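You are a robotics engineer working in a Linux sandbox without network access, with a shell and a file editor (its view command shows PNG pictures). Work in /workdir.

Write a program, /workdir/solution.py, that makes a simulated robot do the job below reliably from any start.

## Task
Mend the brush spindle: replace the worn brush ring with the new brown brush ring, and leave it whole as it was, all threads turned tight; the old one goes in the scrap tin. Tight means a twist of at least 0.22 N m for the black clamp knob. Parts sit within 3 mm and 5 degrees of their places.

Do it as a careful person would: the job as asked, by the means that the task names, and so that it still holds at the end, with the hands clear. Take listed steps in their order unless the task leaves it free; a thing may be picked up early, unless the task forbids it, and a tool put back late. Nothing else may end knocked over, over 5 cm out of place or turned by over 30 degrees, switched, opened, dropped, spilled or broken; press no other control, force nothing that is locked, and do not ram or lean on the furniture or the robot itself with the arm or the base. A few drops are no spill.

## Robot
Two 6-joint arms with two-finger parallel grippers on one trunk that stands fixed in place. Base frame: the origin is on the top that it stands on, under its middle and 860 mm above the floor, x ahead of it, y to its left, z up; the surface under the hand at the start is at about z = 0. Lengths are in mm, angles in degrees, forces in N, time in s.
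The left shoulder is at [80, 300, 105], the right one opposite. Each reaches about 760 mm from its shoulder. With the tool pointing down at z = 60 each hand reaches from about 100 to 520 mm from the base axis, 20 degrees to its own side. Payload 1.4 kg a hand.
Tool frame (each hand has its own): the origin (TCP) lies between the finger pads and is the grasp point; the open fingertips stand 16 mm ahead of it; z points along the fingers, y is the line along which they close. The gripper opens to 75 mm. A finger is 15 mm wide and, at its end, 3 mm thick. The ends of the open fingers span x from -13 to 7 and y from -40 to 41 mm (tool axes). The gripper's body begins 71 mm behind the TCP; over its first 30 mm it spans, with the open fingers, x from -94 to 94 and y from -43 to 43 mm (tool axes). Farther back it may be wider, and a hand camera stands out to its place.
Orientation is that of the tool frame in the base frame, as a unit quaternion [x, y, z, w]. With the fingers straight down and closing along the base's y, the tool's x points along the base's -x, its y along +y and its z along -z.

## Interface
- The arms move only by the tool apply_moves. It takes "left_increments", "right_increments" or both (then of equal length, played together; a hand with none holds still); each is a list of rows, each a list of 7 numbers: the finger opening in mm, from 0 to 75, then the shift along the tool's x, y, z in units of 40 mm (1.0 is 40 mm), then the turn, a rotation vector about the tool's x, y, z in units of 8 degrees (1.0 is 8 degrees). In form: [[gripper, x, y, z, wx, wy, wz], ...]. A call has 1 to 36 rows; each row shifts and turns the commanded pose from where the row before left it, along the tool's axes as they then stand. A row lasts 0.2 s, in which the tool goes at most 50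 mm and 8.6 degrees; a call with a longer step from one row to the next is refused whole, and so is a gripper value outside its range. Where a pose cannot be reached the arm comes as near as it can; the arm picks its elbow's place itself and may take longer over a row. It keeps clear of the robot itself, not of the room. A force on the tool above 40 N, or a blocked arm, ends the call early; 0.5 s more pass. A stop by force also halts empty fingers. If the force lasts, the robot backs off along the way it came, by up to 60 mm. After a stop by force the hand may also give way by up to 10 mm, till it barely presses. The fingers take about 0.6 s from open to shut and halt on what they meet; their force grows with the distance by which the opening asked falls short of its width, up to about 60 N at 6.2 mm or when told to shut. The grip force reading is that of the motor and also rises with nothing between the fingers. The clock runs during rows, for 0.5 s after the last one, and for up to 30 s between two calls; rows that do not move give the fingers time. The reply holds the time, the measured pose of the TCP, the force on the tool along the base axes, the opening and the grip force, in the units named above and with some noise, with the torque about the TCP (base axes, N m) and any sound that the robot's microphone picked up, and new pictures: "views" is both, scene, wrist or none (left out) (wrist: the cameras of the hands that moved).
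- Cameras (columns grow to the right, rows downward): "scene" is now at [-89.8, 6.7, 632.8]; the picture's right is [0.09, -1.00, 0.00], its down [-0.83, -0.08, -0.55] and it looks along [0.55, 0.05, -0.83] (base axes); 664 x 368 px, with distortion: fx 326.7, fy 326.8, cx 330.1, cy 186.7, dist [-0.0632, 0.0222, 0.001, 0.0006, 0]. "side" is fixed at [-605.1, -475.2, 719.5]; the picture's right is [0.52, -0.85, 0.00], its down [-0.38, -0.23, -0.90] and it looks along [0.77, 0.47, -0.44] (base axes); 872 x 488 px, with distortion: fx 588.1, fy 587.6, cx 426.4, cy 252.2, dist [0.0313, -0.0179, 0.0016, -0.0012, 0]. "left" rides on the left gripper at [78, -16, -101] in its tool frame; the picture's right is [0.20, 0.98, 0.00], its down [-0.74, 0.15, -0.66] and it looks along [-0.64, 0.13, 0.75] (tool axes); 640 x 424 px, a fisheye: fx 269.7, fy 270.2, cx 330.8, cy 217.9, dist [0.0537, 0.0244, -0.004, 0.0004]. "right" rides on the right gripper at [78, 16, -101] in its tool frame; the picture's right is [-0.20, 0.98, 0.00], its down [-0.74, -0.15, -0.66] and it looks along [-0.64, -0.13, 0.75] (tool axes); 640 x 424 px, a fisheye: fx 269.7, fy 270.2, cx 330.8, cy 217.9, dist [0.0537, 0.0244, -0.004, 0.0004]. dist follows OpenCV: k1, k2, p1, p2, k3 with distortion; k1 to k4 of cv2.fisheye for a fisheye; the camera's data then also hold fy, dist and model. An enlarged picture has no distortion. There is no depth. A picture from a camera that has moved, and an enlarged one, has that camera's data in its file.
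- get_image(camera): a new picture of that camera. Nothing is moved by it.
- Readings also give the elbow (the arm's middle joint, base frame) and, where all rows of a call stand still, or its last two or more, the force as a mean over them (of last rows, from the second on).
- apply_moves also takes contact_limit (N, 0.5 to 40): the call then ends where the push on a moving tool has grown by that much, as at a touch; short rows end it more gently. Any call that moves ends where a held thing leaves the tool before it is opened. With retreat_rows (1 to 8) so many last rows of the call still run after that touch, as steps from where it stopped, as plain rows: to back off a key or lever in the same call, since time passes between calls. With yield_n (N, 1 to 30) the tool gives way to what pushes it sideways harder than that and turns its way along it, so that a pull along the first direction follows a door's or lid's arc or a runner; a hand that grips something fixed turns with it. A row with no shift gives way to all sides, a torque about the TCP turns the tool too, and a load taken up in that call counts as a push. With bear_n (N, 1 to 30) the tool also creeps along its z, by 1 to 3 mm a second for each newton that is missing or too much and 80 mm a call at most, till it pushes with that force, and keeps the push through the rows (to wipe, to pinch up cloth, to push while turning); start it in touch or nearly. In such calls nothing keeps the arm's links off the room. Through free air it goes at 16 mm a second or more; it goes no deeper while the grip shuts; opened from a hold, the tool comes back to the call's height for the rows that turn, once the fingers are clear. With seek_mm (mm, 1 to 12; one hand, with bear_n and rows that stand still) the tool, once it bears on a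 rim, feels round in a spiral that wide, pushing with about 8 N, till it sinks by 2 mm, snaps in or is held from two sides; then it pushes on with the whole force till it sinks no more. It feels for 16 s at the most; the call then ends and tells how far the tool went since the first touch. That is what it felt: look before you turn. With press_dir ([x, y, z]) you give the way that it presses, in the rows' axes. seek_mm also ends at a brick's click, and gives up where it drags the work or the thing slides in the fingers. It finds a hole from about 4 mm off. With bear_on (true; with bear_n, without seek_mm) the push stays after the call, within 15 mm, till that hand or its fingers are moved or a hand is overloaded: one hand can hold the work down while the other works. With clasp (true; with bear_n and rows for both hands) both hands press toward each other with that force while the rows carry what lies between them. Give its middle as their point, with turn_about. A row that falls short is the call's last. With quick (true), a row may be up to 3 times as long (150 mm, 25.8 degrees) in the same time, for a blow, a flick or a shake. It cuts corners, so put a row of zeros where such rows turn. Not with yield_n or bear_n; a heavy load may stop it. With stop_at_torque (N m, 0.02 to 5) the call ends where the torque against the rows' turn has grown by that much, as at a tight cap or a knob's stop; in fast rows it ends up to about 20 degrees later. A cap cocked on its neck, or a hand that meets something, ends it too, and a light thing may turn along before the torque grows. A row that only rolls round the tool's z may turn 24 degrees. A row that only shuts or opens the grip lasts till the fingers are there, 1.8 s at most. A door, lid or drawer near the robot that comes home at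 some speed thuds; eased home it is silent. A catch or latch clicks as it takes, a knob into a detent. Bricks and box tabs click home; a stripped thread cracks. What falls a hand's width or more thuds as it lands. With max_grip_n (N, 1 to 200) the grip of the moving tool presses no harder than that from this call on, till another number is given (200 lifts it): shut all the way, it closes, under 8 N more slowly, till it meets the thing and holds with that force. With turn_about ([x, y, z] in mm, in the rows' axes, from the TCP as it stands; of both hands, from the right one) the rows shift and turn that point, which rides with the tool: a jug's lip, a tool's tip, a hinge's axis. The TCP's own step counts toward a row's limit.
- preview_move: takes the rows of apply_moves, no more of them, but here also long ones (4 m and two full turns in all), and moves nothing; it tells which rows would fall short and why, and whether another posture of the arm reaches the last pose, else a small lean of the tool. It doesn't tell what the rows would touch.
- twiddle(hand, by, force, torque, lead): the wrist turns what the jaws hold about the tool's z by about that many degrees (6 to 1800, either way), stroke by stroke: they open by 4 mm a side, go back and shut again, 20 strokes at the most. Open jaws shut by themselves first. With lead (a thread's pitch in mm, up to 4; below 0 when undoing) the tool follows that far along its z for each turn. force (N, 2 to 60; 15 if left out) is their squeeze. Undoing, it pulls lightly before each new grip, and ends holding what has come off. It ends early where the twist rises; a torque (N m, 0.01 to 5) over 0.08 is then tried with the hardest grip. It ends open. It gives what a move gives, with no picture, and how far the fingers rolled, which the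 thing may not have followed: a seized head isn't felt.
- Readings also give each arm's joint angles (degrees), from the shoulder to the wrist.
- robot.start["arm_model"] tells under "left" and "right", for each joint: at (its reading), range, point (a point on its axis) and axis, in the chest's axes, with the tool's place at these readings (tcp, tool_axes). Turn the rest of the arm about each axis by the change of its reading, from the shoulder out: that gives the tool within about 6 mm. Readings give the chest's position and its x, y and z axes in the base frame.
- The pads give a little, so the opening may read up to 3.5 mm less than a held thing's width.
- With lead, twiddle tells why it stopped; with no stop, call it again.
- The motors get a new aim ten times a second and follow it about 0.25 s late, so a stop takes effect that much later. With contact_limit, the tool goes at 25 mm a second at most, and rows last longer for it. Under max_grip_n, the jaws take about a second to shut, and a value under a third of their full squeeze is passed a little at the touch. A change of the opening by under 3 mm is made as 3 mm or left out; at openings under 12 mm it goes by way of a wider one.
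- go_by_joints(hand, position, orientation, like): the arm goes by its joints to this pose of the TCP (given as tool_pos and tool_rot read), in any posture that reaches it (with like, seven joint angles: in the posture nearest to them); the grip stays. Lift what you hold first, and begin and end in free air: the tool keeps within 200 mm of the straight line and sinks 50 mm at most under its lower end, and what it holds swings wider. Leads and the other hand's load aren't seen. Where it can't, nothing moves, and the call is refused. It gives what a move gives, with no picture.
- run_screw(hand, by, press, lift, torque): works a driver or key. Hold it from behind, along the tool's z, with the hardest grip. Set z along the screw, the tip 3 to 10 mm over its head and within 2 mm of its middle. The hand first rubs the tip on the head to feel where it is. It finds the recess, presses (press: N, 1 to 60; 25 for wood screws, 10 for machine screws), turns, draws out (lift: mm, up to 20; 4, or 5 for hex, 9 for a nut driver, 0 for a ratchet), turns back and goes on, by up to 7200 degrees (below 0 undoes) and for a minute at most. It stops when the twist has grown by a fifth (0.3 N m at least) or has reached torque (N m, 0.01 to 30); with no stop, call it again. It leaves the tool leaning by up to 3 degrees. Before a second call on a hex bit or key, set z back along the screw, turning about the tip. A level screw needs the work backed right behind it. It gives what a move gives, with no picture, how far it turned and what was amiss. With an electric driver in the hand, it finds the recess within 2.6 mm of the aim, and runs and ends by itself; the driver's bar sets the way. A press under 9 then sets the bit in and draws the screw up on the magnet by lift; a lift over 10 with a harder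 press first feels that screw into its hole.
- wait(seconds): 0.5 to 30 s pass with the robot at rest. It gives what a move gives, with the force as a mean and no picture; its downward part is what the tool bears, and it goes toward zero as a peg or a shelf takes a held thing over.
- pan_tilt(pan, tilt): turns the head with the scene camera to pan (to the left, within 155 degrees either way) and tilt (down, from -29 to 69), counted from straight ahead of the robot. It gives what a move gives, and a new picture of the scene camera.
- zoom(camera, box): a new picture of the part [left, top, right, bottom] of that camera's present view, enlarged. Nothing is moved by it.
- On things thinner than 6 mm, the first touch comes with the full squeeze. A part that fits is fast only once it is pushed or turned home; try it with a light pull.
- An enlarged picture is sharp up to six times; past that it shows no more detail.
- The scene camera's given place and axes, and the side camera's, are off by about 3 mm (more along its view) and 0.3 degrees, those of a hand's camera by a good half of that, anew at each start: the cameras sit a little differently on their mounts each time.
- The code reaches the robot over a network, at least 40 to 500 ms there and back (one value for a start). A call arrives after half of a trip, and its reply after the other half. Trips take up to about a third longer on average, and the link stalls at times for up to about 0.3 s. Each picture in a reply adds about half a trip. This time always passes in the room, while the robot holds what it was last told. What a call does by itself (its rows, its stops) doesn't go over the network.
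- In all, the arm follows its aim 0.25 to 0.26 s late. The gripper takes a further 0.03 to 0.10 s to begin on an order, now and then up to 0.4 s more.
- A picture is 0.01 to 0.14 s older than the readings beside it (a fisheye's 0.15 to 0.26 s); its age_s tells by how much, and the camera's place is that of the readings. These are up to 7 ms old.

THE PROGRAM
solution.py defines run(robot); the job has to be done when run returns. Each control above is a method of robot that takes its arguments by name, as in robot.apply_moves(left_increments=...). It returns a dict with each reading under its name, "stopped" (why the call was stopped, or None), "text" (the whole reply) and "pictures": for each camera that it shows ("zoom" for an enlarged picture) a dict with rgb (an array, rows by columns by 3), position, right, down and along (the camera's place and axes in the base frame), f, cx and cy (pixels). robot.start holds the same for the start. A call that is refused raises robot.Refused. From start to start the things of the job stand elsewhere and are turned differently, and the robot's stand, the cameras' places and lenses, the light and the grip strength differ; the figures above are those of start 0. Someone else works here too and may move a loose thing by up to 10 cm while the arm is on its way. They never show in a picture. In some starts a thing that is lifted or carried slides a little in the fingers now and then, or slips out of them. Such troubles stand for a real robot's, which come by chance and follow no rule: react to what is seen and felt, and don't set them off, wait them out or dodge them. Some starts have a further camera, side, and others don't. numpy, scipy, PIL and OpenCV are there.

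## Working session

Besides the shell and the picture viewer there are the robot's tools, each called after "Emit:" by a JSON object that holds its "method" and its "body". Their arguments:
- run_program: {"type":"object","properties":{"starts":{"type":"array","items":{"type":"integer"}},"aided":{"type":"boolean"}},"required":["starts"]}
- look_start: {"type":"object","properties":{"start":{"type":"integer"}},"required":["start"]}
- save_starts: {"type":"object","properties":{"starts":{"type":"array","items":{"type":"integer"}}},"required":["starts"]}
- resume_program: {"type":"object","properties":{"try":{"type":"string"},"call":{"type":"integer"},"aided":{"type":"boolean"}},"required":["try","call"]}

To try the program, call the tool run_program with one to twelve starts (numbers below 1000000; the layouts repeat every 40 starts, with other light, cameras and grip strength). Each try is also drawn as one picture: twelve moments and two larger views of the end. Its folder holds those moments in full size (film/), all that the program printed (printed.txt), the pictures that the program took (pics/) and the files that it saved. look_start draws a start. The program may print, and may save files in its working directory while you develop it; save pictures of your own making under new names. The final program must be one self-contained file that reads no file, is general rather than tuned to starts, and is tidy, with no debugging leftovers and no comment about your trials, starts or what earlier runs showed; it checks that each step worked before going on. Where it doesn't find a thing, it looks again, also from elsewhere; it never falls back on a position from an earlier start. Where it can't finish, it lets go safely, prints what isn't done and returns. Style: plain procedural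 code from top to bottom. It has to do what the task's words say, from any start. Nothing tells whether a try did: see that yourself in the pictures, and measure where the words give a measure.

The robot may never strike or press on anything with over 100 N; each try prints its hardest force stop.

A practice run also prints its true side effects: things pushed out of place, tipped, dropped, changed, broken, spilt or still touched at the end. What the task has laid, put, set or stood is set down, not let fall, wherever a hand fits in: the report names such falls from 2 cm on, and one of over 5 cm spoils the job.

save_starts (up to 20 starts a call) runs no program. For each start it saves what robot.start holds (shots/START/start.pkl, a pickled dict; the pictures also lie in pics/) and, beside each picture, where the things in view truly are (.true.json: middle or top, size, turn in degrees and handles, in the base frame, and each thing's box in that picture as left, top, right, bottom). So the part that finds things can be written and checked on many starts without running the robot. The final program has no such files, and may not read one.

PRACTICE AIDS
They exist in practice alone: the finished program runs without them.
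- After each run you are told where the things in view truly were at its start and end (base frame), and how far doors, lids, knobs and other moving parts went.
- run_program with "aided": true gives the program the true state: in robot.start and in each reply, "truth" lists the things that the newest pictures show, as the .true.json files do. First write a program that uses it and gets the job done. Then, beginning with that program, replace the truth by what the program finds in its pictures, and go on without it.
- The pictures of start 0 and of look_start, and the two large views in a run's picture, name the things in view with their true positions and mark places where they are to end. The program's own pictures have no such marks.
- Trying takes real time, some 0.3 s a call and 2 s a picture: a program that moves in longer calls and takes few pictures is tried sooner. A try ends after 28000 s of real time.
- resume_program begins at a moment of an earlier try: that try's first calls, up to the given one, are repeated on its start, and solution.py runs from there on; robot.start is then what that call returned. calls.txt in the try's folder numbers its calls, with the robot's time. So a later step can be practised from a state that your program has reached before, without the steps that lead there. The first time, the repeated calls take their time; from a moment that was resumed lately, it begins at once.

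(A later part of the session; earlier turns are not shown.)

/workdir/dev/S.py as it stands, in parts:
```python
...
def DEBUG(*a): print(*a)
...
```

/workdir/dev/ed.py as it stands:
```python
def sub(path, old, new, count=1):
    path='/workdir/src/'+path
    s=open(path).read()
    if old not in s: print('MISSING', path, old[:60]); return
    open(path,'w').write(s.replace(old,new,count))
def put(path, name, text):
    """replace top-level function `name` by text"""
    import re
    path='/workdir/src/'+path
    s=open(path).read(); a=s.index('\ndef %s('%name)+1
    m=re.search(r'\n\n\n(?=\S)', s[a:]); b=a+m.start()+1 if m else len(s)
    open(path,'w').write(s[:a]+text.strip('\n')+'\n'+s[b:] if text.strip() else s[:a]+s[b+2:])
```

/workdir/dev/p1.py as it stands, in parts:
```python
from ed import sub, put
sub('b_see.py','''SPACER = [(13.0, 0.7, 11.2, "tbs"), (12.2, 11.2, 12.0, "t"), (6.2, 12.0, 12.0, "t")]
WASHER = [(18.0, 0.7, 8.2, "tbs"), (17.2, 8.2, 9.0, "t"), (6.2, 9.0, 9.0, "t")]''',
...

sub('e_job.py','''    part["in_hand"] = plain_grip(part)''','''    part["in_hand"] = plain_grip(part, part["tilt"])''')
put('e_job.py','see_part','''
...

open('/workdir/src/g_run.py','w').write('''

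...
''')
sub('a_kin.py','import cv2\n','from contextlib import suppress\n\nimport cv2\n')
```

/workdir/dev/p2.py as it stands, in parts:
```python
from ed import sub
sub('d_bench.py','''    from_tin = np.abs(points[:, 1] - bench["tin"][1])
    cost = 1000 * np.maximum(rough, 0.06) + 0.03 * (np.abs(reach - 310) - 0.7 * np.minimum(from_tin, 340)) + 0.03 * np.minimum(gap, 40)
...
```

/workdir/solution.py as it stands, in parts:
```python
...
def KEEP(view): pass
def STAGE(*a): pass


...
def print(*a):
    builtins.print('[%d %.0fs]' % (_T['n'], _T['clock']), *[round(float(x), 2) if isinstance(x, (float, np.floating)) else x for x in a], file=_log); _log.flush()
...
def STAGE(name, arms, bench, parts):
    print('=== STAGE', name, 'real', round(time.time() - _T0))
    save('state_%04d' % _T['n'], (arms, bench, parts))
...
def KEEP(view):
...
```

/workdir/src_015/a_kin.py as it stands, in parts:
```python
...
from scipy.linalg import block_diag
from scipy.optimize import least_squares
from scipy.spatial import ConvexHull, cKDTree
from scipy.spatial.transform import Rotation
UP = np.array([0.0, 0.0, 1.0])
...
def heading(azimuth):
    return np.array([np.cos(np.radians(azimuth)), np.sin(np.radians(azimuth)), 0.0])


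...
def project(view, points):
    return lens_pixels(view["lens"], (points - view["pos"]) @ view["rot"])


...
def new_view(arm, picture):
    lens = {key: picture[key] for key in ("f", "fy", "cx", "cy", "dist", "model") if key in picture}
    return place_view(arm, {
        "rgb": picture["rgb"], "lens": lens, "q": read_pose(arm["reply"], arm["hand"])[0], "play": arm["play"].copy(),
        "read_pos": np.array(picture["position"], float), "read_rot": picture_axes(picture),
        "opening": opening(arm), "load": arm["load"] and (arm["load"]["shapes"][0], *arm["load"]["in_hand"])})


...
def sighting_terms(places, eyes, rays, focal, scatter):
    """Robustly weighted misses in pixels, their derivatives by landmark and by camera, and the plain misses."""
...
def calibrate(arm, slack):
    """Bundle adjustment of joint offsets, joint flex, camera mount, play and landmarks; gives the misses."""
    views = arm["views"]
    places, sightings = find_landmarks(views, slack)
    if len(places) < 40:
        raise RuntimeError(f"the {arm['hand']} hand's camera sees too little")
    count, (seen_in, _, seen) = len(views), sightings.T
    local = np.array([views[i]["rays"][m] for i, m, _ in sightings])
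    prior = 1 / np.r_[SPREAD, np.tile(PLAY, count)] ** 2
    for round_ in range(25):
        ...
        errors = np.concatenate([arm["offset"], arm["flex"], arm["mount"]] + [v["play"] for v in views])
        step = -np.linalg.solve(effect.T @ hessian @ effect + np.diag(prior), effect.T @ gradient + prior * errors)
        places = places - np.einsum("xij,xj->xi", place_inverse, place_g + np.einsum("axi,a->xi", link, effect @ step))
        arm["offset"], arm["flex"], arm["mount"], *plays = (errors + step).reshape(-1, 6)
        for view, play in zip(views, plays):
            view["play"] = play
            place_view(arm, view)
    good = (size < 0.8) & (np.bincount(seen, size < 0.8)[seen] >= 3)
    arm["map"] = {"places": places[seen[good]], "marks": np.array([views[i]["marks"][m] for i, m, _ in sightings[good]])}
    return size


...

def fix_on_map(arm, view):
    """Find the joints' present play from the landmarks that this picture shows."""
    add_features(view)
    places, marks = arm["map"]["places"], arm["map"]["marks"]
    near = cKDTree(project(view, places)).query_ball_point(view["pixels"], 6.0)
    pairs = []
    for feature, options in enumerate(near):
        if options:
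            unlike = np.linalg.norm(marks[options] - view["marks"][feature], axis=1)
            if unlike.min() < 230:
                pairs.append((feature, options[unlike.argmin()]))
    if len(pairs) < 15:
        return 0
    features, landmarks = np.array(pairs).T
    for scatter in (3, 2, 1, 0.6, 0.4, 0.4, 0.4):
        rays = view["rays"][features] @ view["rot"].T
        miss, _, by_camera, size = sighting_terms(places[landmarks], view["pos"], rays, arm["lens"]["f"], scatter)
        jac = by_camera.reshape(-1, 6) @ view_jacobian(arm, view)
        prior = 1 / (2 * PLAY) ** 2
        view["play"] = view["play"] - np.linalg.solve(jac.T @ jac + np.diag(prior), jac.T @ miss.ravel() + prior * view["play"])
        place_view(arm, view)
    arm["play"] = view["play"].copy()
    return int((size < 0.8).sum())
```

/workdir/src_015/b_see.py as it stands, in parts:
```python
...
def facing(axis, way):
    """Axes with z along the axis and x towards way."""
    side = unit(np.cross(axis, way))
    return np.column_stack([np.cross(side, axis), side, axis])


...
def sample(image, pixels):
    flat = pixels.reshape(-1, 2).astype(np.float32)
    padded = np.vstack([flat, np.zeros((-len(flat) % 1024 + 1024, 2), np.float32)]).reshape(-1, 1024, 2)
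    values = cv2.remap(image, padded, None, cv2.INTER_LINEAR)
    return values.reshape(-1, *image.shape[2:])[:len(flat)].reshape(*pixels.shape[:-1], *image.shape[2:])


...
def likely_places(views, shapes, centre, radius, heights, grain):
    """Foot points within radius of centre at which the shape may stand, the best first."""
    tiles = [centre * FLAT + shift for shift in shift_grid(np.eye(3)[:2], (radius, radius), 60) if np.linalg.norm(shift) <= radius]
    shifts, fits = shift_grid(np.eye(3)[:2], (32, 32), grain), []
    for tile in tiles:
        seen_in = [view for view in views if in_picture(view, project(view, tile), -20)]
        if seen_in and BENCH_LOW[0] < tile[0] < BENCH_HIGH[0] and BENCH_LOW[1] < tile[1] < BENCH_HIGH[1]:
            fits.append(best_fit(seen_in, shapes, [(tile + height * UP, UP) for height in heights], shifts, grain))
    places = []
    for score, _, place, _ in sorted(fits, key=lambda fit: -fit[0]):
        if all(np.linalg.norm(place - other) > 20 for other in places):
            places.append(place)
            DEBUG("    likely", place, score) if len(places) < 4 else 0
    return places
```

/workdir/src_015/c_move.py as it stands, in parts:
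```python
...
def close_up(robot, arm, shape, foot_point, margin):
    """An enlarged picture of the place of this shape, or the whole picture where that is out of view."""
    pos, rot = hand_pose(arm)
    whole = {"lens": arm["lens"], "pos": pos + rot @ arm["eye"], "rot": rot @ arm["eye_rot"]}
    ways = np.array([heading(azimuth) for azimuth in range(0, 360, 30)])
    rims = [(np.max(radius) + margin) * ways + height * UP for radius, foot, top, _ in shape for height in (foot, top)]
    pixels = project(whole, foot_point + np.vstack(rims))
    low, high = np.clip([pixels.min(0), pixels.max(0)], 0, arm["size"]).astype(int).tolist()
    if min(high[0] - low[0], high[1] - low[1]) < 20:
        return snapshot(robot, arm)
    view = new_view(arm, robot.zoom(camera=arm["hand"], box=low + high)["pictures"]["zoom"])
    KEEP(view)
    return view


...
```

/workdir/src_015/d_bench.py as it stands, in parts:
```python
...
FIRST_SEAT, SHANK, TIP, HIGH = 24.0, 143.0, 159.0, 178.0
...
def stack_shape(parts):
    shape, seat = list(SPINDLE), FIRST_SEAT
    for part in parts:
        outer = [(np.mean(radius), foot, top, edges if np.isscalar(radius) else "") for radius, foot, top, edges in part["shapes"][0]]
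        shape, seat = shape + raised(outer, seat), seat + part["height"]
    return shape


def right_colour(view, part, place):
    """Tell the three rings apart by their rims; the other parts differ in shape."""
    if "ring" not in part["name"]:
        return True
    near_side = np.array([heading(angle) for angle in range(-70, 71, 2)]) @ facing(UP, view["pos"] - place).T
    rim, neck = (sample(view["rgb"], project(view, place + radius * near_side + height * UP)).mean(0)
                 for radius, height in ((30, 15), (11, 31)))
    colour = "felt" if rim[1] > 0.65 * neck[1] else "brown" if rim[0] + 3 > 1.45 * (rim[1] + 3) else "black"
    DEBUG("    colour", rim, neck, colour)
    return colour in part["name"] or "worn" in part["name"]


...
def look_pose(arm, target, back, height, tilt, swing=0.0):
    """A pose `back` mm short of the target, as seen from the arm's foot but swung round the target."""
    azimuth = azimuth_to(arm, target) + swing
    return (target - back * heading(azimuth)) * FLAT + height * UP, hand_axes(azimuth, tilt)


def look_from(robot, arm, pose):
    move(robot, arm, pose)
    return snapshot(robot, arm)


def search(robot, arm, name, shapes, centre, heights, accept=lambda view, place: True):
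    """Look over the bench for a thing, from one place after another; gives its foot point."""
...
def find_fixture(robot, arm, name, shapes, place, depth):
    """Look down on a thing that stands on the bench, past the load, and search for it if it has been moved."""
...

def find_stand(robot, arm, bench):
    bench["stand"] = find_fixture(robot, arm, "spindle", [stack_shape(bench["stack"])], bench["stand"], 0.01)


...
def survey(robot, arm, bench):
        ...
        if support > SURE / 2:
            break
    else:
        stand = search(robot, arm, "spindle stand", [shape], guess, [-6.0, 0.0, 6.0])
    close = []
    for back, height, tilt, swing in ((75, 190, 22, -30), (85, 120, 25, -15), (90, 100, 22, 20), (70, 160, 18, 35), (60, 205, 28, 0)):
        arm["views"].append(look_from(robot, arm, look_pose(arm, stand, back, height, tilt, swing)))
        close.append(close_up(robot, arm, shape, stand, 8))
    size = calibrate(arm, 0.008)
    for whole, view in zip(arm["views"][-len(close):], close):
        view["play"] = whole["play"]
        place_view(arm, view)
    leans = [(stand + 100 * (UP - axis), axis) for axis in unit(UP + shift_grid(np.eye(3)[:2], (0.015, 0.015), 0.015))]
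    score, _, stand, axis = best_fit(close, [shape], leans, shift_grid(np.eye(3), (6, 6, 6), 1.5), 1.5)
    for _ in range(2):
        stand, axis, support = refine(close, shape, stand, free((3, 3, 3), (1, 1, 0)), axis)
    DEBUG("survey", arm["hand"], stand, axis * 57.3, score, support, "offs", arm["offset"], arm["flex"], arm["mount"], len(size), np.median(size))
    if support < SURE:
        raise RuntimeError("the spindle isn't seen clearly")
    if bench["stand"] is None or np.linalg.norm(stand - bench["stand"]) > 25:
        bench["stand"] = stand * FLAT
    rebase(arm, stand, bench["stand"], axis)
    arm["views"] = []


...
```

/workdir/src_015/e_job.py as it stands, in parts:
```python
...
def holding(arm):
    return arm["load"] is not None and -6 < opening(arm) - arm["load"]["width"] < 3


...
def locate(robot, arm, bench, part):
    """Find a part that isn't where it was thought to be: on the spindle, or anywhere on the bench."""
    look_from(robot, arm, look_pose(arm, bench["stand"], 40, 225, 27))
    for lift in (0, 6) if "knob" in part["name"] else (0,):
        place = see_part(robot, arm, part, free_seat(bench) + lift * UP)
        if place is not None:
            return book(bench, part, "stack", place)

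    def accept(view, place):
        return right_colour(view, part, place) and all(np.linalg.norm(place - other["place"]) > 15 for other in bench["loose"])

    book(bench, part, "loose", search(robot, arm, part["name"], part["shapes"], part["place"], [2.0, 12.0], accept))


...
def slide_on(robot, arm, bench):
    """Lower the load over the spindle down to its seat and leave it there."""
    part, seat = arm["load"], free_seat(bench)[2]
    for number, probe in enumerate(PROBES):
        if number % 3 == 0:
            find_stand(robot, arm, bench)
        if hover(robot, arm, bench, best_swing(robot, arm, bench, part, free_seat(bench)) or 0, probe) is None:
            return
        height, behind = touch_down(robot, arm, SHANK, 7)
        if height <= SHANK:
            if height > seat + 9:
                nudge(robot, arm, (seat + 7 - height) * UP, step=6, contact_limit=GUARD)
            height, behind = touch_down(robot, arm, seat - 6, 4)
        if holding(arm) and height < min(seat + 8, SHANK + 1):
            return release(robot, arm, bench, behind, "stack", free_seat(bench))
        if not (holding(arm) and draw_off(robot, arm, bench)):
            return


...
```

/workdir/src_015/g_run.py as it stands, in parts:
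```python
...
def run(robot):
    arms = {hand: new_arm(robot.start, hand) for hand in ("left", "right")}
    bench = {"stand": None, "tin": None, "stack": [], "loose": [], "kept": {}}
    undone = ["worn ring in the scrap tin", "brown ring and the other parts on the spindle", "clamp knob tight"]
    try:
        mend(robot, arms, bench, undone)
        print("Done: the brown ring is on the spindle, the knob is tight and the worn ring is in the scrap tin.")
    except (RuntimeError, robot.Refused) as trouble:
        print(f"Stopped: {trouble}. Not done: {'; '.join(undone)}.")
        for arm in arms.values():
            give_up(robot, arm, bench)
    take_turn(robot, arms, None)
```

```bash
cd /workdir/dev; python3 - <<'E'
from ed import *
put('d_bench.py','right_colour','''
def right_colour(view, part, place):
    """Tell the rings apart by their rims; the other parts differ in shape."""
    near_side = np.array([heading(angle) for angle in range(-70, 71, 2)]) @ facing(UP, view["pos"] - place).T
    rim, neck = (sample(view["rgb"], project(view, place + radius * near_side + height * UP)).mean(0) + 3
                 for radius, height in ((30, 15), (11, 31)))
    pale, redness = rim[1] > 0.65 * neck[1], rim[0] / rim[1]
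    DEBUG("    colour", rim, neck, part["name"]) if "ring" in part["name"] else 0
    tests = {"felt ring": pale, "brown ring": not pale and redness > 1.27, "black ring": not pale and redness < 1.32}
    return tests.get(part["name"], True)
''')
put('d_bench.py','find_stand','''
def find_stand(robot, arm, bench, maybe=None):
    """Find the stand with its stack, on top of which one more part may lie."""
    stacks = [bench["stack"] + [maybe], bench["stack"]] if maybe else [bench["stack"]]
    bench["stand"] = find_fixture(robot, arm, "spindle", [stack_shape(stack) for stack in stacks], bench["stand"], 0.01)
''')
sub('e_job.py','''    look_from(robot, arm, look_pose(arm, bench["stand"], 40, 225, 27))
    for lift''','''    find_stand(robot, arm, bench, part)
    for lift''')
sub('e_job.py','''        if holding(arm) and height < min(seat + 8, SHANK + 1):''','''        if holding(arm) and seat - 6 < height < min(seat + 8, SHANK + 1):''')
sub('g_run.py','except (RuntimeError, robot.Refused) as trouble','except (RuntimeError, ValueError, robot.Refused) as trouble')
E
cd /workdir; grep -n "locate\|find_stand" src/*.py; grep -n -B3 -A12 "LOST" runs/012_start3/log.txt | cut -c1-180 | head -40
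```

```text
src/d_bench.py:133:def find_stand(robot, arm, bench, maybe=None):
src/e_job.py:138:def locate(robot, arm, bench, part):
src/e_job.py:140:    find_stand(robot, arm, bench, part)
src/e_job.py:162:        locate(robot, arm, bench, part)
src/e_job.py:172:        find_stand(robot, arm, bench)
src/e_job.py:228:            find_stand(robot, arm, bench)
src/f_knob.py:51:        find_stand(robot, arm, bench)
src/f_knob.py:92:            find_stand(robot, arm, bench)
90-[229 371s]     load [ 0.51 -0.52  0.91] lean [-0.19 -0.24  0.  ] score 0.58 support 0.77 w 34.3
91-[230 373s]   STOPPED stopped in row 8 (left hand): the held thing left the tool; the commanded pose is now the measured one
92-[230 373s]     drawn 1.21 F [1.2, -1.4, -0.1]
93:[230 373s]   LOST washer
94-[234 376s]     inspect [294.79  77.23 141.  ] -> [296.19  75.97 139.46] score 0.7 support 0.8
95-[236 378s]     spot [410. 120.   2.] 57.13
96-[236 378s]     spot [460. 140.   2.] 60.02
97-[239 380s]     inspect [294.79  77.23  -0.  ] -> [294.7   77.06  -0.  ] score 0.66 support 0.47
98-[239 380s]   grasp washer [294.7   77.06 141.  ] 0
99-[242 381s]     inspect [294.7   77.06 141.  ] -> [295.96  76.17 139.57] score 0.68 support 0.78
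100-[246 386s]     steer 4 [0.33 0.62 0.21]
101-[248 387s]     load [ 0.65 -0.39  0.91] lean [-0.06 -0.36 -0.  ] score 0.58 support 0.77 w 34.7
102-[249 389s]     drawn 3.17 F [-0.2, 0.7, -0.7]
103-[249 389s]   set down washer [410. 120.   2.] 0
104-[252 393s]     load [-0.11 -0.2  -0.2 ] lean [-0.04 -0.1   0.  ] score 0.66 support 0.8 w 34.7
105-[259 401s]     touch [411.72 120.34  -0.87] behind 5.44 F [-0.5, 1.7, 5.6]
```

```bash
cd /workdir/dev; python3 - <<'E'
from ed import *
sub('a_kin.py','''    if len(pairs) < 15:
        return 0
''','''    if len(pairs) < 15:
        return
''')
sub('a_kin.py','''        miss, _, by_camera, size = sighting_terms(places[landmarks]''','''        miss, _, by_camera, _ = sighting_terms(places[landmarks]''')
sub('a_kin.py','''    return int((size < 0.8).sum())
''','')
sub('a_kin.py','''sightings[good]])}
    return size
''','''sightings[good]])}
''')
sub('a_kin.py','camera mount, play and landmarks; gives the misses."""','camera mount, play and landmarks."""')
sub('d_bench.py','    size = calibrate(arm, 0.008)','    calibrate(arm, 0.008)')
sub('d_bench.py','    score, _, stand, axis = best_fit','    _, _, stand, axis = best_fit')
sub('d_bench.py','''axis * 57.3, score, support, "offs", arm["offset"], arm["flex"], arm["mount"], len(size), np.median(size))''','''axis * 57.3, support, "offs", arm["offset"], arm["flex"], arm["mount"], len(arm["map"]["places"]))''')
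sub('b_see.py','''    for score, _, place, _ in sorted(fits, key=lambda fit: -fit[0]):''','''    for _, _, place, _ in sorted(fits, key=lambda fit: -fit[0]):''')
sub('b_see.py','''DEBUG("    likely", place, score) if''','''DEBUG("    likely", place, [fit[0] for fit in fits if fit[2] is place][0]) if''')
E
cat > /workdir/dev/final.py <<'E'
"""Builds the final solution.py: src/*.py without the debugging lines; reports unused names."""
import ast, glob, re, sys
text = ''.join(open(f).read() for f in sorted(glob.glob('/workdir/src/*.py')))
text = re.sub(r'(?m)^ +(DEBUG|KEEP|STAGE)\(.*\n', '', text)
assert not re.search(r'DEBUG|KEEP|STAGE', text)
tree = ast.parse(text)
loads = {n.id for n in ast.walk(tree) if isinstance(n, ast.Name) and isinstance(n.ctx, ast.Load)}
for node in tree.body:
    names = [node.name] if isinstance(node, ast.FunctionDef) else [a.asname or a.name for a in node.names] if isinstance(node, (ast.Import, ast.ImportFrom)) else \
        [n.id for t in node.targets for n in ast.walk(t) if isinstance(n, ast.Name)] if isinstance(node, ast.Assign) else []
    for name in names:
        if name not in loads and name != 'run': print('unused global', name)
    if isinstance(node, ast.FunctionDef):
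        used = {n.id for n in ast.walk(node) if isinstance(n, ast.Name) and isinstance(n.ctx, ast.Load)}
        made = {n.id for n in ast.walk(node) if isinstance(n, ast.Name) and isinstance(n.ctx, ast.Store)} | {a.arg for a in node.args.args}
        for name in made - used - {'_'}: print('unused in', node.name, name)
        import builtins
        known = made | set(dir(builtins)) | {a.arg for n in ast.walk(node) if isinstance(n, (ast.Lambda, ast.FunctionDef)) for a in n.args.args + [x for x in (n.args.vararg, n.args.kwarg) if x]} | {n.name for n in ast.walk(node) if isinstance(n, (ast.FunctionDef, ast.ExceptHandler))}
        glob_names = {n.name for n in tree.body if isinstance(n, ast.FunctionDef)} | {x.id for n in tree.body if isinstance(n, ast.Assign) for t in n.targets for x in ast.walk(t) if isinstance(x, ast.Name)} | {a.asname or a.name for n in tree.body if isinstance(n, (ast.Import, ast.ImportFrom)) for a in n.names}
        for name in used - known - glob_names: print('UNDEFINED in', node.name, name)
print(len(text.split('\n')), 'lines; longest', max(map(len, text.split('\n'))))
open(sys.argv[1] if len(sys.argv) > 1 else '/workdir/solution.py', 'w').write(text)
E
cd /workdir; python3 dev/final.py /tmp/final.py; grep -n -A4 "KEEP" src/c_move.py; awk 'length>130' /tmp/final.py | wc -l;  awk 'length>120' /tmp/final.py | wc -l
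```

```text
unused global least_squares
UNDEFINED in move bound
UNDEFINED in steer within
1435 lines; longest 150
96:    KEEP(view)
97-    return view
98-
99-
100-def close_up(robot, arm, shape, foot_point, margin):
--
111:    KEEP(view)
112-    return view
113-
114-
115-def inspect(robot, arm, shapes, guess, reach=9.0, depth=3.0):
12
37
```

```bash
cd /workdir/dev; python3 - <<'E'
from ed import *
sub('a_kin.py','from scipy.optimize import least_squares\n','')
sub('c_move.py','''        fix_on_map(arm, view)
    KEEP(view)
''','''        fix_on_map(arm, view)
''')
sub('c_move.py','''    view = new_view(arm, robot.zoom(camera=arm["hand"], box=low + high)["pictures"]["zoom"])
    KEEP(view)
    return view
''','''    return new_view(arm, robot.zoom(camera=arm["hand"], box=low + high)["pictures"]["zoom"])
''')
E
cat >> harness.py <<'E'
def _keeping(f):
    def g(*a, **k):
        v = f(*a, **k); KEEP(v); return v
    return g
snapshot, close_up = _keeping(snapshot), _keeping(close_up)
E
sed -i 's/for a in node.args.args}/for a in node.args.args + node.args.kwonlyargs}/' final.py
cd /workdir; python3 dev/final.py /tmp/final.py; dev/build.sh dev/harness.py; du -sh runs; df -h /workdir | tail -1
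```

```text
1433 lines; longest 150
3.5G	runs
/dev/vda        252G  5.3G   76G   7% /
```

Emit:
{"method": "run_program", "body": {"starts": [17,18,19,20,21,22,23,24], "aided": true}}

```text
start 17: the program ran to its end; ended at 1184 s after 841 calls; force stops 0; side effects: none; picture: runs/016_start17/film.png
truly, at the start (base frame, mm): polisher spindle stand middle [295.0, 75.0, 80.0], turned -90.0 degrees; brown brush ring middle [277.0, -202.0, 20.0], turned -92.0 degrees; black brush ring middle [295.0, 75.0, 82.0], turned -90.0 degrees; felt buffing ring middle [295.0, 75.0, 125.0], turned -90.0 degrees; steel clamp washer middle [295.0, 75.0, 145.0], turned -90.0 degrees; black clamp knob middle [295.0, 75.0, 160.0], turned -90.0 degrees; worn brush ring middle [295.0, 75.0, 40.0], turned -90.0 degrees; scrap top [340.0, 225.0, 4.0], turned -90.0 degrees; scrap tin middle [340.0, 225.0, 14.0], turned -90.0 degrees; kitchen scale middle [320.0, 390.0, 9.0], turned -90.0 degrees; kitchen scale tare button middle [234.0, 335.0, 19.0], slid to -0.0 (shut 0.0, open 2.0); nail brush middle [520.0, 410.0, 18.0], turned 100.0 degrees; peg jaw middle [562.0, -254.0, 9.0], turned to -0.0 degrees (shut 0.0, open 17.0); sprung peg middle [571.0, -251.0, 9.0], turned 93.0 degrees; peg jaw middle [584.0, -253.0, 9.0], turned to -0.0 degrees (shut 0.0, open 17.0); brush tray middle [274.0, -155.0, 7.0], turned -92.0 degrees
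truly, at the end (base frame, mm): polisher spindle stand middle [295.0, 75.0, 80.0], turned -90.0 degrees; brown brush ring middle [295.0, 76.0, 40.0], turned -53.0 degrees; black brush ring middle [295.0, 76.0, 82.0], turned -87.0 degrees; felt buffing ring middle [295.0, 75.0, 125.0], turned -86.0 degrees; steel clamp washer middle [295.0, 75.0, 145.0], turned -91.0 degrees; black clamp knob middle [295.0, 75.0, 160.0], turned -43.0 degrees; worn brush ring middle [342.0, 224.0, 20.0], turned -61.0 degrees; scrap top [340.0, 225.0, 4.0], turned -90.0 degrees; kitchen scale middle [320.0, 390.0, 9.0], turned -90.0 degrees; scrap tin middle [340.0, 225.0, 14.0], turned -90.0 degrees; brush tray middle [274.0, -155.0, 7.0], turned -92.0 degrees; nail brush middle [520.0, 410.0, 18.0], turned 100.0 degrees; steam press heat dial middle [232.0, -555.0, 36.0], turned to 0.0 degrees (shut 0.0, open 270.0); coin middle [250.0, 550.0, 1.0], turned 90.0 degrees; peg jaw middle [562.0, -254.0, 9.0], turned to -0.0 degrees (shut 0.0, open 17.0); lid middle [630.0, 290.0, 191.0], turned -100.0 degrees
truly, parts that move: kitchen scale tare button slides from 0 (shut) to 2 (open) mm: -0 at the start, -0 to -0 on the way, -0 at the end; peg jaw turns from 0 (shut) to 17 (open) degrees: -0 at the start, -0 to -0 on the way, -0 at the end; peg jaw turns from 0 (shut) to 17 (open) degrees: -0 at the start, -0 to -0 on the way, -0 at the end; peg jaw turns from 0 (shut) to 17 (open) degrees: -0 at the start, -0 to -0 on the way, -0 at the end; peg jaw turns from 0 (shut) to 17 (open) degrees: -0 at the start, -0 to -0 on the way, -0 at the end; peg jaw turns from 0 (shut) to 17 (open) degrees: -0 at the start, -0 to -0 on the way, -0 at the end; peg jaw turns from 0 (shut) to 17 (open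) degrees: -0 at the start, -0 to -0 on the way, -0 at the end; peg jaw turns from 0 (shut) to 17 (open) degrees: -0 at the start, -0 to -0 on the way, -0 at the end

start 18: the program ran to its end; ended at 1285 s after 878 calls; force stops 0; side effects: none; picture: runs/016_start18/film.png
truly, at the start (base frame, mm): polisher spindle stand middle [295.0, 75.0, 80.0], turned -90.0 degrees; brown brush ring middle [332.0, -192.0, 20.0], turned -83.0 degrees; black brush ring middle [295.0, 75.0, 82.0], turned -90.0 degrees; felt buffing ring middle [295.0, 75.0, 125.0], turned -90.0 degrees; steel clamp washer middle [295.0, 75.0, 145.0], turned -90.0 degrees; black clamp knob middle [295.0, 75.0, 160.0], turned -90.0 degrees; worn brush ring middle [295.0, 75.0, 40.0], turned -90.0 degrees; scrap top [340.0, 225.0, 4.0], turned -90.0 degrees; scrap tin middle [340.0, 225.0, 14.0], turned -90.0 degrees; kitchen scale middle [320.0, 390.0, 9.0], turned -90.0 degrees; nail brush middle [520.0, 410.0, 18.0], turned 100.0 degrees; kitchen scale tare button middle [234.0, 335.0, 19.0], slid to -0.0 (shut 0.0, open 2.0); peg jaw middle [562.0, -254.0, 9.0], turned to -0.0 degrees (shut 0.0, open 17.0); brush tray middle [321.0, -146.0, 7.0], turned -83.0 degrees; sprung peg middle [571.0, -251.0, 9.0], turned 93.0 degrees; peg jaw middle [584.0, -253.0, 9.0], turned to -0.0 degrees (shut 0.0, open 17.0)
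truly, at the end (base frame, mm): polisher spindle stand middle [295.0, 75.0, 80.0], turned -90.0 degrees; brown brush ring middle [295.0, 76.0, 40.0], turned -48.0 degrees; black brush ring middle [295.0, 76.0, 82.0], turned -86.0 degrees; felt buffing ring middle [295.0, 76.0, 125.0], turned -85.0 degrees; steel clamp washer middle [295.0, 75.0, 145.0], turned -102.0 degrees; black clamp knob middle [295.0, 75.0, 160.0], turned -45.0 degrees; worn brush ring middle [343.0, 224.0, 20.0], turned -54.0 degrees; scrap top [340.0, 225.0, 4.0], turned -90.0 degrees; kitchen scale tare button middle [234.0, 335.0, 19.0], slid to -0.0 (shut 0.0, open 2.0); kitchen scale middle [320.0, 390.0, 9.0], turned -90.0 degrees; scrap tin middle [340.0, 225.0, 14.0], turned -90.0 degrees; brush tray middle [321.0, -147.0, 7.0], turned -82.0 degrees; nail brush middle [520.0, 410.0, 18.0], turned 100.0 degrees; lid middle [630.0, 290.0, 191.0], turned -100.0 degrees; steam press heat dial middle [232.0, -555.0, 36.0], turned to 0.0 degrees (shut 0.0, open 270.0); lid middle [620.0, 180.0, 201.0], turned -90.0 degrees
truly, parts that move: kitchen scale tare button slides from 0 (shut) to 2 (open) mm: -0 at the start, -0 to -0 on the way, -0 at the end; peg jaw turns from 0 (shut) to 17 (open) degrees: -0 at the start, -0 to -0 on the way, -0 at the end; peg jaw turns from 0 (shut) to 17 (open) degrees: -0 at the start, -0 to -0 on the way, -0 at the end; peg jaw turns from 0 (shut) to 17 (open) degrees: -0 at the start, -0 to -0 on the way, -0 at the end; peg jaw turns from 0 (shut) to 17 (open) degrees: -0 at the start, -0 to -0 on the way, -0 at the end; peg jaw turns from 0 (shut) to 17 (open) degrees: -0 at the start, -0 to -0 on the way, -0 at the end; steam press heat dial turns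 from 0 (shut) to 270 (open) degrees: 0 at the start, 0 to 0 on the way, 0 at the end; peg jaw turns from 0 (shut) to 17 (open) degrees: -0 at the start, -0 to -0 on the way, -0 at the end

start 19: the program ran to its end; ended at 1177 s after 845 calls; force stops 0; side effects: none; picture: runs/016_start19/film.png
truly, at the start (base frame, mm): polisher spindle stand middle [295.0, 75.0, 80.0], turned -90.0 degrees; brown brush ring middle [286.0, -180.0, 20.0], turned -93.0 degrees; red spacer middle [295.0, 75.0, 61.0], turned -90.0 degrees; black brush ring middle [295.0, 75.0, 82.0], turned -90.0 degrees; felt buffing ring middle [295.0, 75.0, 125.0], turned -90.0 degrees; steel clamp washer middle [295.0, 75.0, 145.0], turned -90.0 degrees; black clamp knob middle [295.0, 75.0, 160.0], turned -90.0 degrees; worn brush ring middle [295.0, 75.0, 40.0], turned -90.0 degrees; scrap top [340.0, 225.0, 4.0], turned -90.0 degrees; scrap tin middle [340.0, 225.0, 14.0], turned -90.0 degrees; kitchen scale middle [320.0, 390.0, 9.0], turned -90.0 degrees; nail brush middle [520.0, 410.0, 18.0], turned 100.0 degrees; kitchen scale tare button middle [234.0, 335.0, 19.0], slid to -0.0 (shut 0.0, open 2.0); peg jaw middle [562.0, -254.0, 9.0], turned to -0.0 degrees (shut 0.0, open 17.0); sprung peg middle [571.0, -251.0, 9.0], turned 93.0 degrees; brush tray middle [284.0, -133.0, 7.0], turned -93.0 degrees
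truly, at the end (base frame, mm): polisher spindle stand middle [294.0, 75.0, 80.0], turned -90.0 degrees; brown brush ring middle [295.0, 76.0, 40.0], turned -63.0 degrees; black brush ring middle [295.0, 76.0, 82.0], turned -88.0 degrees; felt buffing ring middle [295.0, 75.0, 125.0], turned -88.0 degrees; steel clamp washer middle [295.0, 76.0, 145.0], turned -87.0 degrees; black clamp knob middle [294.0, 75.0, 160.0], turned -46.0 degrees; worn brush ring middle [342.0, 226.0, 20.0], turned -59.0 degrees; scrap top [340.0, 225.0, 4.0], turned -90.0 degrees; kitchen scale tare button middle [234.0, 335.0, 19.0], slid to -0.0 (shut 0.0, open 2.0); kitchen scale middle [320.0, 390.0, 9.0], turned -90.0 degrees; scrap tin middle [340.0, 225.0, 14.0], turned -90.0 degrees; brush tray middle [284.0, -133.0, 7.0], turned -93.0 degrees; nail brush middle [520.0, 410.0, 18.0], turned 100.0 degrees; steam press heat dial middle [232.0, -555.0, 36.0], turned to 0.0 degrees (shut 0.0, open 270.0); lid middle [630.0, 290.0, 191.0], turned -100.0 degrees; peg jaw middle [562.0, -254.0, 9.0], turned to -0.0 degrees (shut 0.0, open 17.0)
truly, parts that move: kitchen scale tare button slides from 0 (shut) to 2 (open) mm: -0 at the start, -0 to -0 on the way, -0 at the end; peg jaw turns from 0 (shut) to 17 (open) degrees: -0 at the start, -0 to -0 on the way, -0 at the end; peg jaw turns from 0 (shut) to 17 (open) degrees: -0 at the start, -0 to -0 on the way, -0 at the end; peg jaw turns from 0 (shut) to 17 (open) degrees: -0 at the start, -0 to -0 on the way, -0 at the end; peg jaw turns from 0 (shut) to 17 (open) degrees: -0 at the start, -0 to -0 on the way, -0 at the end; peg jaw turns from 0 (shut) to 17 (open) degrees: -0 at the start, -0 to -0 on the way, -0 at the end;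 peg jaw turns from 0 (shut) to 17 (open) degrees: -0 at the start, -0 to -0 on the way, -0 at the end; steam press heat dial turns from 0 (shut) to 270 (open) degrees: 0 at the start, 0 to 0 on the way, 0 at the end

start 20: the program ran to its end; ended at 1357 s after 856 calls; force stops 0; side effects: none; picture: runs/016_start20/film.png
truly, at the start (base frame, mm): polisher spindle stand middle [295.0, 75.0, 80.0], turned -90.0 degrees; brown brush ring middle [319.0, -179.0, 20.0], turned -87.0 degrees; black brush ring middle [295.0, 75.0, 82.0], turned -90.0 degrees; felt buffing ring middle [295.0, 75.0, 125.0], turned -90.0 degrees; steel clamp washer middle [295.0, 75.0, 145.0], turned -90.0 degrees; black clamp knob middle [295.0, 75.0, 160.0], turned -90.0 degrees; worn brush ring middle [295.0, 75.0, 40.0], turned -90.0 degrees; scrap top [340.0, 225.0, 4.0], turned -90.0 degrees; scrap tin middle [340.0, 225.0, 14.0], turned -90.0 degrees; kitchen scale middle [320.0, 390.0, 9.0], turned -90.0 degrees; nail brush middle [520.0, 410.0, 18.0], turned 100.0 degrees; kitchen scale tare button middle [234.0, 335.0, 19.0], slid to -0.0 (shut 0.0, open 2.0); peg jaw middle [562.0, -254.0, 9.0], turned to -0.0 degrees (shut 0.0, open 17.0); sprung peg middle [571.0, -251.0, 9.0], turned 93.0 degrees; brush tray middle [312.0, -132.0, 7.0], turned -87.0 degrees; peg jaw middle [584.0, -253.0, 9.0], turned to -0.0 degrees (shut 0.0, open 17.0)
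truly, at the end (base frame, mm): polisher spindle stand middle [295.0, 76.0, 80.0], turned -91.0 degrees; brown brush ring middle [295.0, 76.0, 40.0], turned -53.0 degrees; black brush ring middle [294.0, 76.0, 82.0], turned -90.0 degrees; felt buffing ring middle [294.0, 76.0, 125.0], turned -89.0 degrees; steel clamp washer middle [294.0, 76.0, 145.0], turned -92.0 degrees; black clamp knob middle [295.0, 76.0, 160.0], turned -85.0 degrees; worn brush ring middle [346.0, 226.0, 20.0], turned -53.0 degrees; scrap top [340.0, 225.0, 4.0], turned -90.0 degrees; kitchen scale middle [320.0, 390.0, 9.0], turned -90.0 degrees; scrap tin middle [340.0, 225.0, 14.0], turned -90.0 degrees; brush tray middle [312.0, -132.0, 7.0], turned -87.0 degrees; nail brush middle [520.0, 410.0, 18.0], turned 100.0 degrees; lid middle [630.0, 290.0, 191.0], turned -100.0 degrees; steam press heat dial middle [232.0, -555.0, 36.0], turned to 0.0 degrees (shut 0.0, open 270.0); lid middle [620.0, 180.0, 201.0], turned -90.0 degrees; coin middle [250.0, 550.0, 1.0], turned 90.0 degrees
truly, parts that move: kitchen scale tare button slides from 0 (shut) to 2 (open) mm: -0 at the start, -0 to -0 on the way, -0 at the end; peg jaw turns from 0 (shut) to 17 (open) degrees: -0 at the start, -0 to -0 on the way, -0 at the end; peg jaw turns from 0 (shut) to 17 (open) degrees: -0 at the start, -0 to -0 on the way, -0 at the end; peg jaw turns from 0 (shut) to 17 (open) degrees: -0 at the start, -0 to -0 on the way, -0 at the end; peg jaw turns from 0 (shut) to 17 (open) degrees: -0 at the start, -0 to -0 on the way, -0 at the end; peg jaw turns from 0 (shut) to 17 (open) degrees: -0 at the start, -0 to -0 on the way, -0 at the end; peg jaw turns from 0 (shut) to 17 (open) degrees: -0 at the start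, -0 to -0 on the way, -0 at the end; steam press heat dial turns from 0 (shut) to 270 (open) degrees: 0 at the start, 0 to 0 on the way, 0 at the end

start 21: the program ran to its end; ended at 1173 s after 834 calls; force stops 0; side effects: none; picture: runs/016_start21/film.png
truly, at the start (base frame, mm): polisher spindle stand middle [295.0, 75.0, 80.0], turned -90.0 degrees; brown brush ring middle [359.0, -192.0, 20.0], turned -82.0 degrees; black brush ring middle [295.0, 75.0, 82.0], turned -90.0 degrees; felt buffing ring middle [295.0, 75.0, 125.0], turned -90.0 degrees; steel clamp washer middle [295.0, 75.0, 145.0], turned -90.0 degrees; black clamp knob middle [295.0, 75.0, 160.0], turned -90.0 degrees; worn brush ring middle [295.0, 75.0, 40.0], turned -90.0 degrees; scrap top [340.0, 225.0, 4.0], turned -90.0 degrees; scrap tin middle [340.0, 225.0, 14.0], turned -90.0 degrees; kitchen scale middle [320.0, 390.0, 9.0], turned -90.0 degrees; nail brush middle [520.0, 410.0, 18.0], turned 100.0 degrees; kitchen scale tare button middle [234.0, 335.0, 19.0], slid to -0.0 (shut 0.0, open 2.0); brush tray middle [348.0, -146.0, 7.0], turned -82.0 degrees; peg jaw middle [562.0, -254.0, 9.0], turned to -0.0 degrees (shut 0.0, open 17.0); sprung peg middle [571.0, -251.0, 9.0], turned 93.0 degrees; distilled water bottle middle [630.0, 290.0, 99.0], turned -100.0 degrees
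truly, at the end (base frame, mm): polisher spindle stand middle [295.0, 75.0, 80.0], turned -90.0 degrees; brown brush ring middle [295.0, 75.0, 40.0], turned -45.0 degrees; black brush ring middle [295.0, 75.0, 82.0], turned -87.0 degrees; felt buffing ring middle [295.0, 75.0, 125.0], turned -87.0 degrees; steel clamp washer middle [295.0, 75.0, 145.0], turned -89.0 degrees; black clamp knob middle [295.0, 75.0, 160.0], turned -52.0 degrees; worn brush ring middle [343.0, 224.0, 20.0], turned -59.0 degrees; scrap top [340.0, 225.0, 4.0], turned -90.0 degrees; kitchen scale middle [320.0, 390.0, 9.0], turned -90.0 degrees; scrap tin middle [340.0, 225.0, 14.0], turned -90.0 degrees; brush tray middle [348.0, -146.0, 7.0], turned -82.0 degrees; nail brush middle [520.0, 410.0, 18.0], turned 100.0 degrees; steam press heat dial middle [232.0, -555.0, 36.0], turned to 0.0 degrees (shut 0.0, open 270.0); lid middle [630.0, 290.0, 191.0], turned -100.0 degrees; peg jaw middle [562.0, -254.0, 9.0], turned to -0.0 degrees (shut 0.0, open 17.0); coin middle [250.0, 550.0, 1.0], turned 90.0 degrees
truly, parts that move: kitchen scale tare button slides from 0 (shut) to 2 (open) mm: -0 at the start, -0 to -0 on the way, -0 at the end; peg jaw turns from 0 (shut) to 17 (open) degrees: -0 at the start, -0 to -0 on the way, -0 at the end; peg jaw turns from 0 (shut) to 17 (open) degrees: -0 at the start, -0 to -0 on the way, -0 at the end; peg jaw turns from 0 (shut) to 17 (open) degrees: -0 at the start, -0 to -0 on the way, -0 at the end; peg jaw turns from 0 (shut) to 17 (open) degrees: -0 at the start, -0 to -0 on the way, -0 at the end; peg jaw turns from 0 (shut) to 17 (open) degrees: -0 at the start, -0 to -0 on the way, -0 at the end; peg jaw turns from 0 (shut) to 17 (open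) degrees: -0 at the start, -0 to -0 on the way, -0 at the end; peg jaw turns from 0 (shut) to 17 (open) degrees: -0 at the start, -0 to -0 on the way, -0 at the end

start 22: the program ran to its end; ended at 1327 s after 849 calls; force stops 0; side effects: none; picture: runs/016_start22/film.png
truly, at the start (base frame, mm): polisher spindle stand middle [295.0, 75.0, 80.0], turned -90.0 degrees; brown brush ring middle [342.0, -211.0, 20.0], turned -81.0 degrees; black brush ring middle [295.0, 75.0, 82.0], turned -90.0 degrees; felt buffing ring middle [295.0, 75.0, 125.0], turned -90.0 degrees; steel clamp washer middle [295.0, 75.0, 145.0], turned -90.0 degrees; black clamp knob middle [295.0, 75.0, 160.0], turned -90.0 degrees; worn brush ring middle [295.0, 75.0, 40.0], turned -90.0 degrees; scrap top [340.0, 225.0, 4.0], turned -90.0 degrees; scrap tin middle [340.0, 225.0, 14.0], turned -90.0 degrees; kitchen scale middle [320.0, 390.0, 9.0], turned -90.0 degrees; brush tray middle [330.0, -165.0, 7.0], turned -81.0 degrees; nail brush middle [520.0, 410.0, 18.0], turned 100.0 degrees; kitchen scale tare button middle [234.0, 335.0, 19.0], slid to -0.0 (shut 0.0, open 2.0); peg jaw middle [562.0, -254.0, 9.0], turned to -0.0 degrees (shut 0.0, open 17.0); sprung peg middle [571.0, -251.0, 9.0], turned 93.0 degrees; peg jaw middle [561.0, -171.0, 9.0], turned to -0.0 degrees (shut 0.0, open 17.0)
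truly, at the end (base frame, mm): polisher spindle stand middle [295.0, 76.0, 80.0], turned -90.0 degrees; brown brush ring middle [295.0, 76.0, 40.0], turned -43.0 degrees; black brush ring middle [294.0, 76.0, 82.0], turned -87.0 degrees; felt buffing ring middle [294.0, 76.0, 125.0], turned -86.0 degrees; steel clamp washer middle [294.0, 76.0, 145.0], turned -89.0 degrees; black clamp knob middle [295.0, 76.0, 160.0], turned -45.0 degrees; worn brush ring middle [346.0, 225.0, 20.0], turned -52.0 degrees; scrap top [340.0, 225.0, 4.0], turned -90.0 degrees; kitchen scale tare button middle [234.0, 335.0, 19.0], slid to -0.0 (shut 0.0, open 2.0); scrap tin middle [340.0, 225.0, 14.0], turned -90.0 degrees; kitchen scale middle [320.0, 390.0, 9.0], turned -90.0 degrees; brush tray middle [330.0, -165.0, 7.0], turned -81.0 degrees; nail brush middle [520.0, 410.0, 18.0], turned 100.0 degrees; steam press heat dial middle [232.0, -555.0, 36.0], turned to 0.0 degrees (shut 0.0, open 270.0); peg jaw middle [562.0, -254.0, 9.0], turned to -0.0 degrees (shut 0.0, open 17.0); lid middle [630.0, 290.0, 191.0], turned -100.0 degrees
truly, parts that move: kitchen scale tare button slides from 0 (shut) to 2 (open) mm: -0 at the start, -0 to -0 on the way, -0 at the end; peg jaw turns from 0 (shut) to 17 (open) degrees: -0 at the start, -0 to -0 on the way, -0 at the end; peg jaw turns from 0 (shut) to 17 (open) degrees: -0 at the start, -0 to -0 on the way, -0 at the end; peg jaw turns from 0 (shut) to 17 (open) degrees: -0 at the start, -0 to -0 on the way, -0 at the end; peg jaw turns from 0 (shut) to 17 (open) degrees: -0 at the start, -0 to -0 on the way, -0 at the end; peg jaw turns from 0 (shut) to 17 (open) degrees: -0 at the start, -0 to -0 on the way, -0 at the end;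 peg jaw turns from 0 (shut) to 17 (open) degrees: -0 at the start, -0 to -0 on the way, -0 at the end; peg jaw turns from 0 (shut) to 17 (open) degrees: -0 at the start, -0 to -0 on the way, -0 at the end

start 23: the program ran to its end; ended at 1318 s after 835 calls; force stops 0; side effects: none; picture: runs/016_start23/film.png
truly, at the start (base frame, mm): polisher spindle stand middle [295.0, 75.0, 80.0], turned -90.0 degrees; brown brush ring middle [321.0, -201.0, 20.0], turned -92.0 degrees; black brush ring middle [295.0, 75.0, 82.0], turned -90.0 degrees; felt buffing ring middle [295.0, 75.0, 125.0], turned -90.0 degrees; steel clamp washer middle [295.0, 75.0, 145.0], turned -90.0 degrees; black clamp knob middle [295.0, 75.0, 160.0], turned -90.0 degrees; worn brush ring middle [295.0, 75.0, 40.0], turned -90.0 degrees; scrap top [340.0, 225.0, 4.0], turned -90.0 degrees; scrap tin middle [340.0, 225.0, 14.0], turned -90.0 degrees; kitchen scale middle [320.0, 390.0, 9.0], turned -90.0 degrees; kitchen scale tare button middle [234.0, 335.0, 19.0], slid to -0.0 (shut 0.0, open 2.0); nail brush middle [520.0, 410.0, 18.0], turned 100.0 degrees; peg jaw middle [562.0, -254.0, 9.0], turned to -0.0 degrees (shut 0.0, open 17.0); brush tray middle [317.0, -154.0, 7.0], turned -92.0 degrees; sprung peg middle [571.0, -251.0, 9.0], turned 93.0 degrees; peg jaw middle [584.0, -253.0, 9.0], turned to -0.0 degrees (shut 0.0, open 17.0)
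truly, at the end (base frame, mm): polisher spindle stand middle [295.0, 75.0, 80.0], turned -90.0 degrees; brown brush ring middle [295.0, 75.0, 40.0], turned -49.0 degrees; black brush ring middle [295.0, 75.0, 82.0], turned -85.0 degrees; felt buffing ring middle [295.0, 75.0, 125.0], turned -84.0 degrees; steel clamp washer middle [295.0, 75.0, 145.0], turned -89.0 degrees; black clamp knob middle [295.0, 75.0, 160.0], turned -58.0 degrees; worn brush ring middle [339.0, 224.0, 20.0], turned -60.0 degrees; scrap top [340.0, 225.0, 4.0], turned -90.0 degrees; kitchen scale middle [320.0, 390.0, 9.0], turned -90.0 degrees; scrap tin middle [340.0, 225.0, 14.0], turned -90.0 degrees; brush tray middle [317.0, -154.0, 7.0], turned -92.0 degrees; nail brush middle [520.0, 410.0, 18.0], turned 100.0 degrees; steam press heat dial middle [232.0, -555.0, 36.0], turned to 0.0 degrees (shut 0.0, open 270.0); peg jaw middle [562.0, -254.0, 9.0], turned to -0.0 degrees (shut 0.0, open 17.0); lid middle [630.0, 290.0, 191.0], turned -100.0 degrees; peg jaw middle [584.0, -253.0, 9.0], turned to -0.0 degrees (shut 0.0, open 17.0)
truly, parts that move: kitchen scale tare button slides from 0 (shut) to 2 (open) mm: -0 at the start, -0 to -0 on the way, -0 at the end; peg jaw turns from 0 (shut) to 17 (open) degrees: -0 at the start, -0 to -0 on the way, -0 at the end; peg jaw turns from 0 (shut) to 17 (open) degrees: -0 at the start, -0 to -0 on the way, -0 at the end; peg jaw turns from 0 (shut) to 17 (open) degrees: -0 at the start, -0 to -0 on the way, -0 at the end; peg jaw turns from 0 (shut) to 17 (open) degrees: -0 at the start, -0 to -0 on the way, -0 at the end; peg jaw turns from 0 (shut) to 17 (open) degrees: -0 at the start, -0 to -0 on the way, -0 at the end; peg jaw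 turns from 0 (shut) to 17 (open) degrees: -0 at the start, -0 to -0 on the way, -0 at the end; steam press heat dial turns from 0 (shut) to 270 (open) degrees: 0 at the start, 0 to 0 on the way, 0 at the end

start 24: the program ran to its end; ended at 1265 s after 856 calls; force stops 0; side effects: none; picture: runs/016_start24/film.png
truly, at the start (base frame, mm): polisher spindle stand middle [295.0, 75.0, 80.0], turned -90.0 degrees; brown brush ring middle [364.0, -180.0, 20.0], turned -90.0 degrees; black brush ring middle [295.0, 75.0, 82.0], turned -90.0 degrees; felt buffing ring middle [295.0, 75.0, 125.0], turned -90.0 degrees; steel clamp washer middle [295.0, 75.0, 145.0], turned -90.0 degrees; black clamp knob middle [295.0, 75.0, 160.0], turned -90.0 degrees; worn brush ring middle [295.0, 75.0, 40.0], turned -90.0 degrees; scrap top [340.0, 225.0, 4.0], turned -90.0 degrees; scrap tin middle [340.0, 225.0, 14.0], turned -90.0 degrees; kitchen scale middle [320.0, 390.0, 9.0], turned -90.0 degrees; nail brush middle [520.0, 410.0, 18.0], turned 100.0 degrees; kitchen scale tare button middle [234.0, 335.0, 19.0], slid to -0.0 (shut 0.0, open 2.0); peg jaw middle [562.0, -254.0, 9.0], turned to -0.0 degrees (shut 0.0, open 17.0); brush tray middle [359.0, -133.0, 7.0], turned -90.0 degrees; sprung peg middle [571.0, -251.0, 9.0], turned 93.0 degrees; peg jaw middle [584.0, -253.0, 9.0], turned to -0.0 degrees (shut 0.0, open 17.0)
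truly, at the end (base frame, mm): polisher spindle stand middle [295.0, 76.0, 80.0], turned -91.0 degrees; brown brush ring middle [295.0, 76.0, 40.0], turned -54.0 degrees; black brush ring middle [295.0, 76.0, 82.0], turned -88.0 degrees; felt buffing ring middle [295.0, 76.0, 125.0], turned -89.0 degrees; steel clamp washer middle [295.0, 76.0, 145.0], turned -89.0 degrees; black clamp knob middle [295.0, 76.0, 160.0], turned -43.0 degrees; worn brush ring middle [343.0, 229.0, 20.0], turned -60.0 degrees; scrap top [340.0, 225.0, 4.0], turned -90.0 degrees; kitchen scale tare button middle [234.0, 335.0, 19.0], slid to -0.0 (shut 0.0, open 2.0); kitchen scale middle [320.0, 390.0, 9.0], turned -90.0 degrees; scrap tin middle [340.0, 225.0, 14.0], turned -90.0 degrees; brush tray middle [359.0, -133.0, 7.0], turned -90.0 degrees; steam press heat dial middle [232.0, -555.0, 36.0], turned to 0.0 degrees (shut 0.0, open 270.0); coin middle [250.0, 550.0, 1.0], turned 90.0 degrees; nail brush middle [520.0, 410.0, 18.0], turned 100.0 degrees; peg jaw middle [562.0, -254.0, 9.0], turned to -0.0 degrees (shut 0.0, open 17.0)
truly, parts that move: kitchen scale tare button slides from 0 (shut) to 2 (open) mm: -0 at the start, -0 to -0 on the way, -0 at the end; peg jaw turns from 0 (shut) to 17 (open) degrees: -0 at the start, -0 to -0 on the way, -0 at the end; peg jaw turns from 0 (shut) to 17 (open) degrees: -0 at the start, -0 to -0 on the way, -0 at the end; peg jaw turns from 0 (shut) to 17 (open) degrees: -0 at the start, -0 to -0 on the way, -0 at the end; peg jaw turns from 0 (shut) to 17 (open) degrees: -0 at the start, -0 to -0 on the way, -0 at the end; peg jaw turns from 0 (shut) to 17 (open) degrees: -0 at the start, -0 to -0 on the way, -0 at the end; steam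 press heat dial turns from 0 (shut) to 270 (open) degrees: 0 at the start, 0 to 0 on the way, 0 at the end; peg jaw turns from 0 (shut) to 17 (open) degrees: -0 at the start, -0 to -0 on the way, -0 at the end
```

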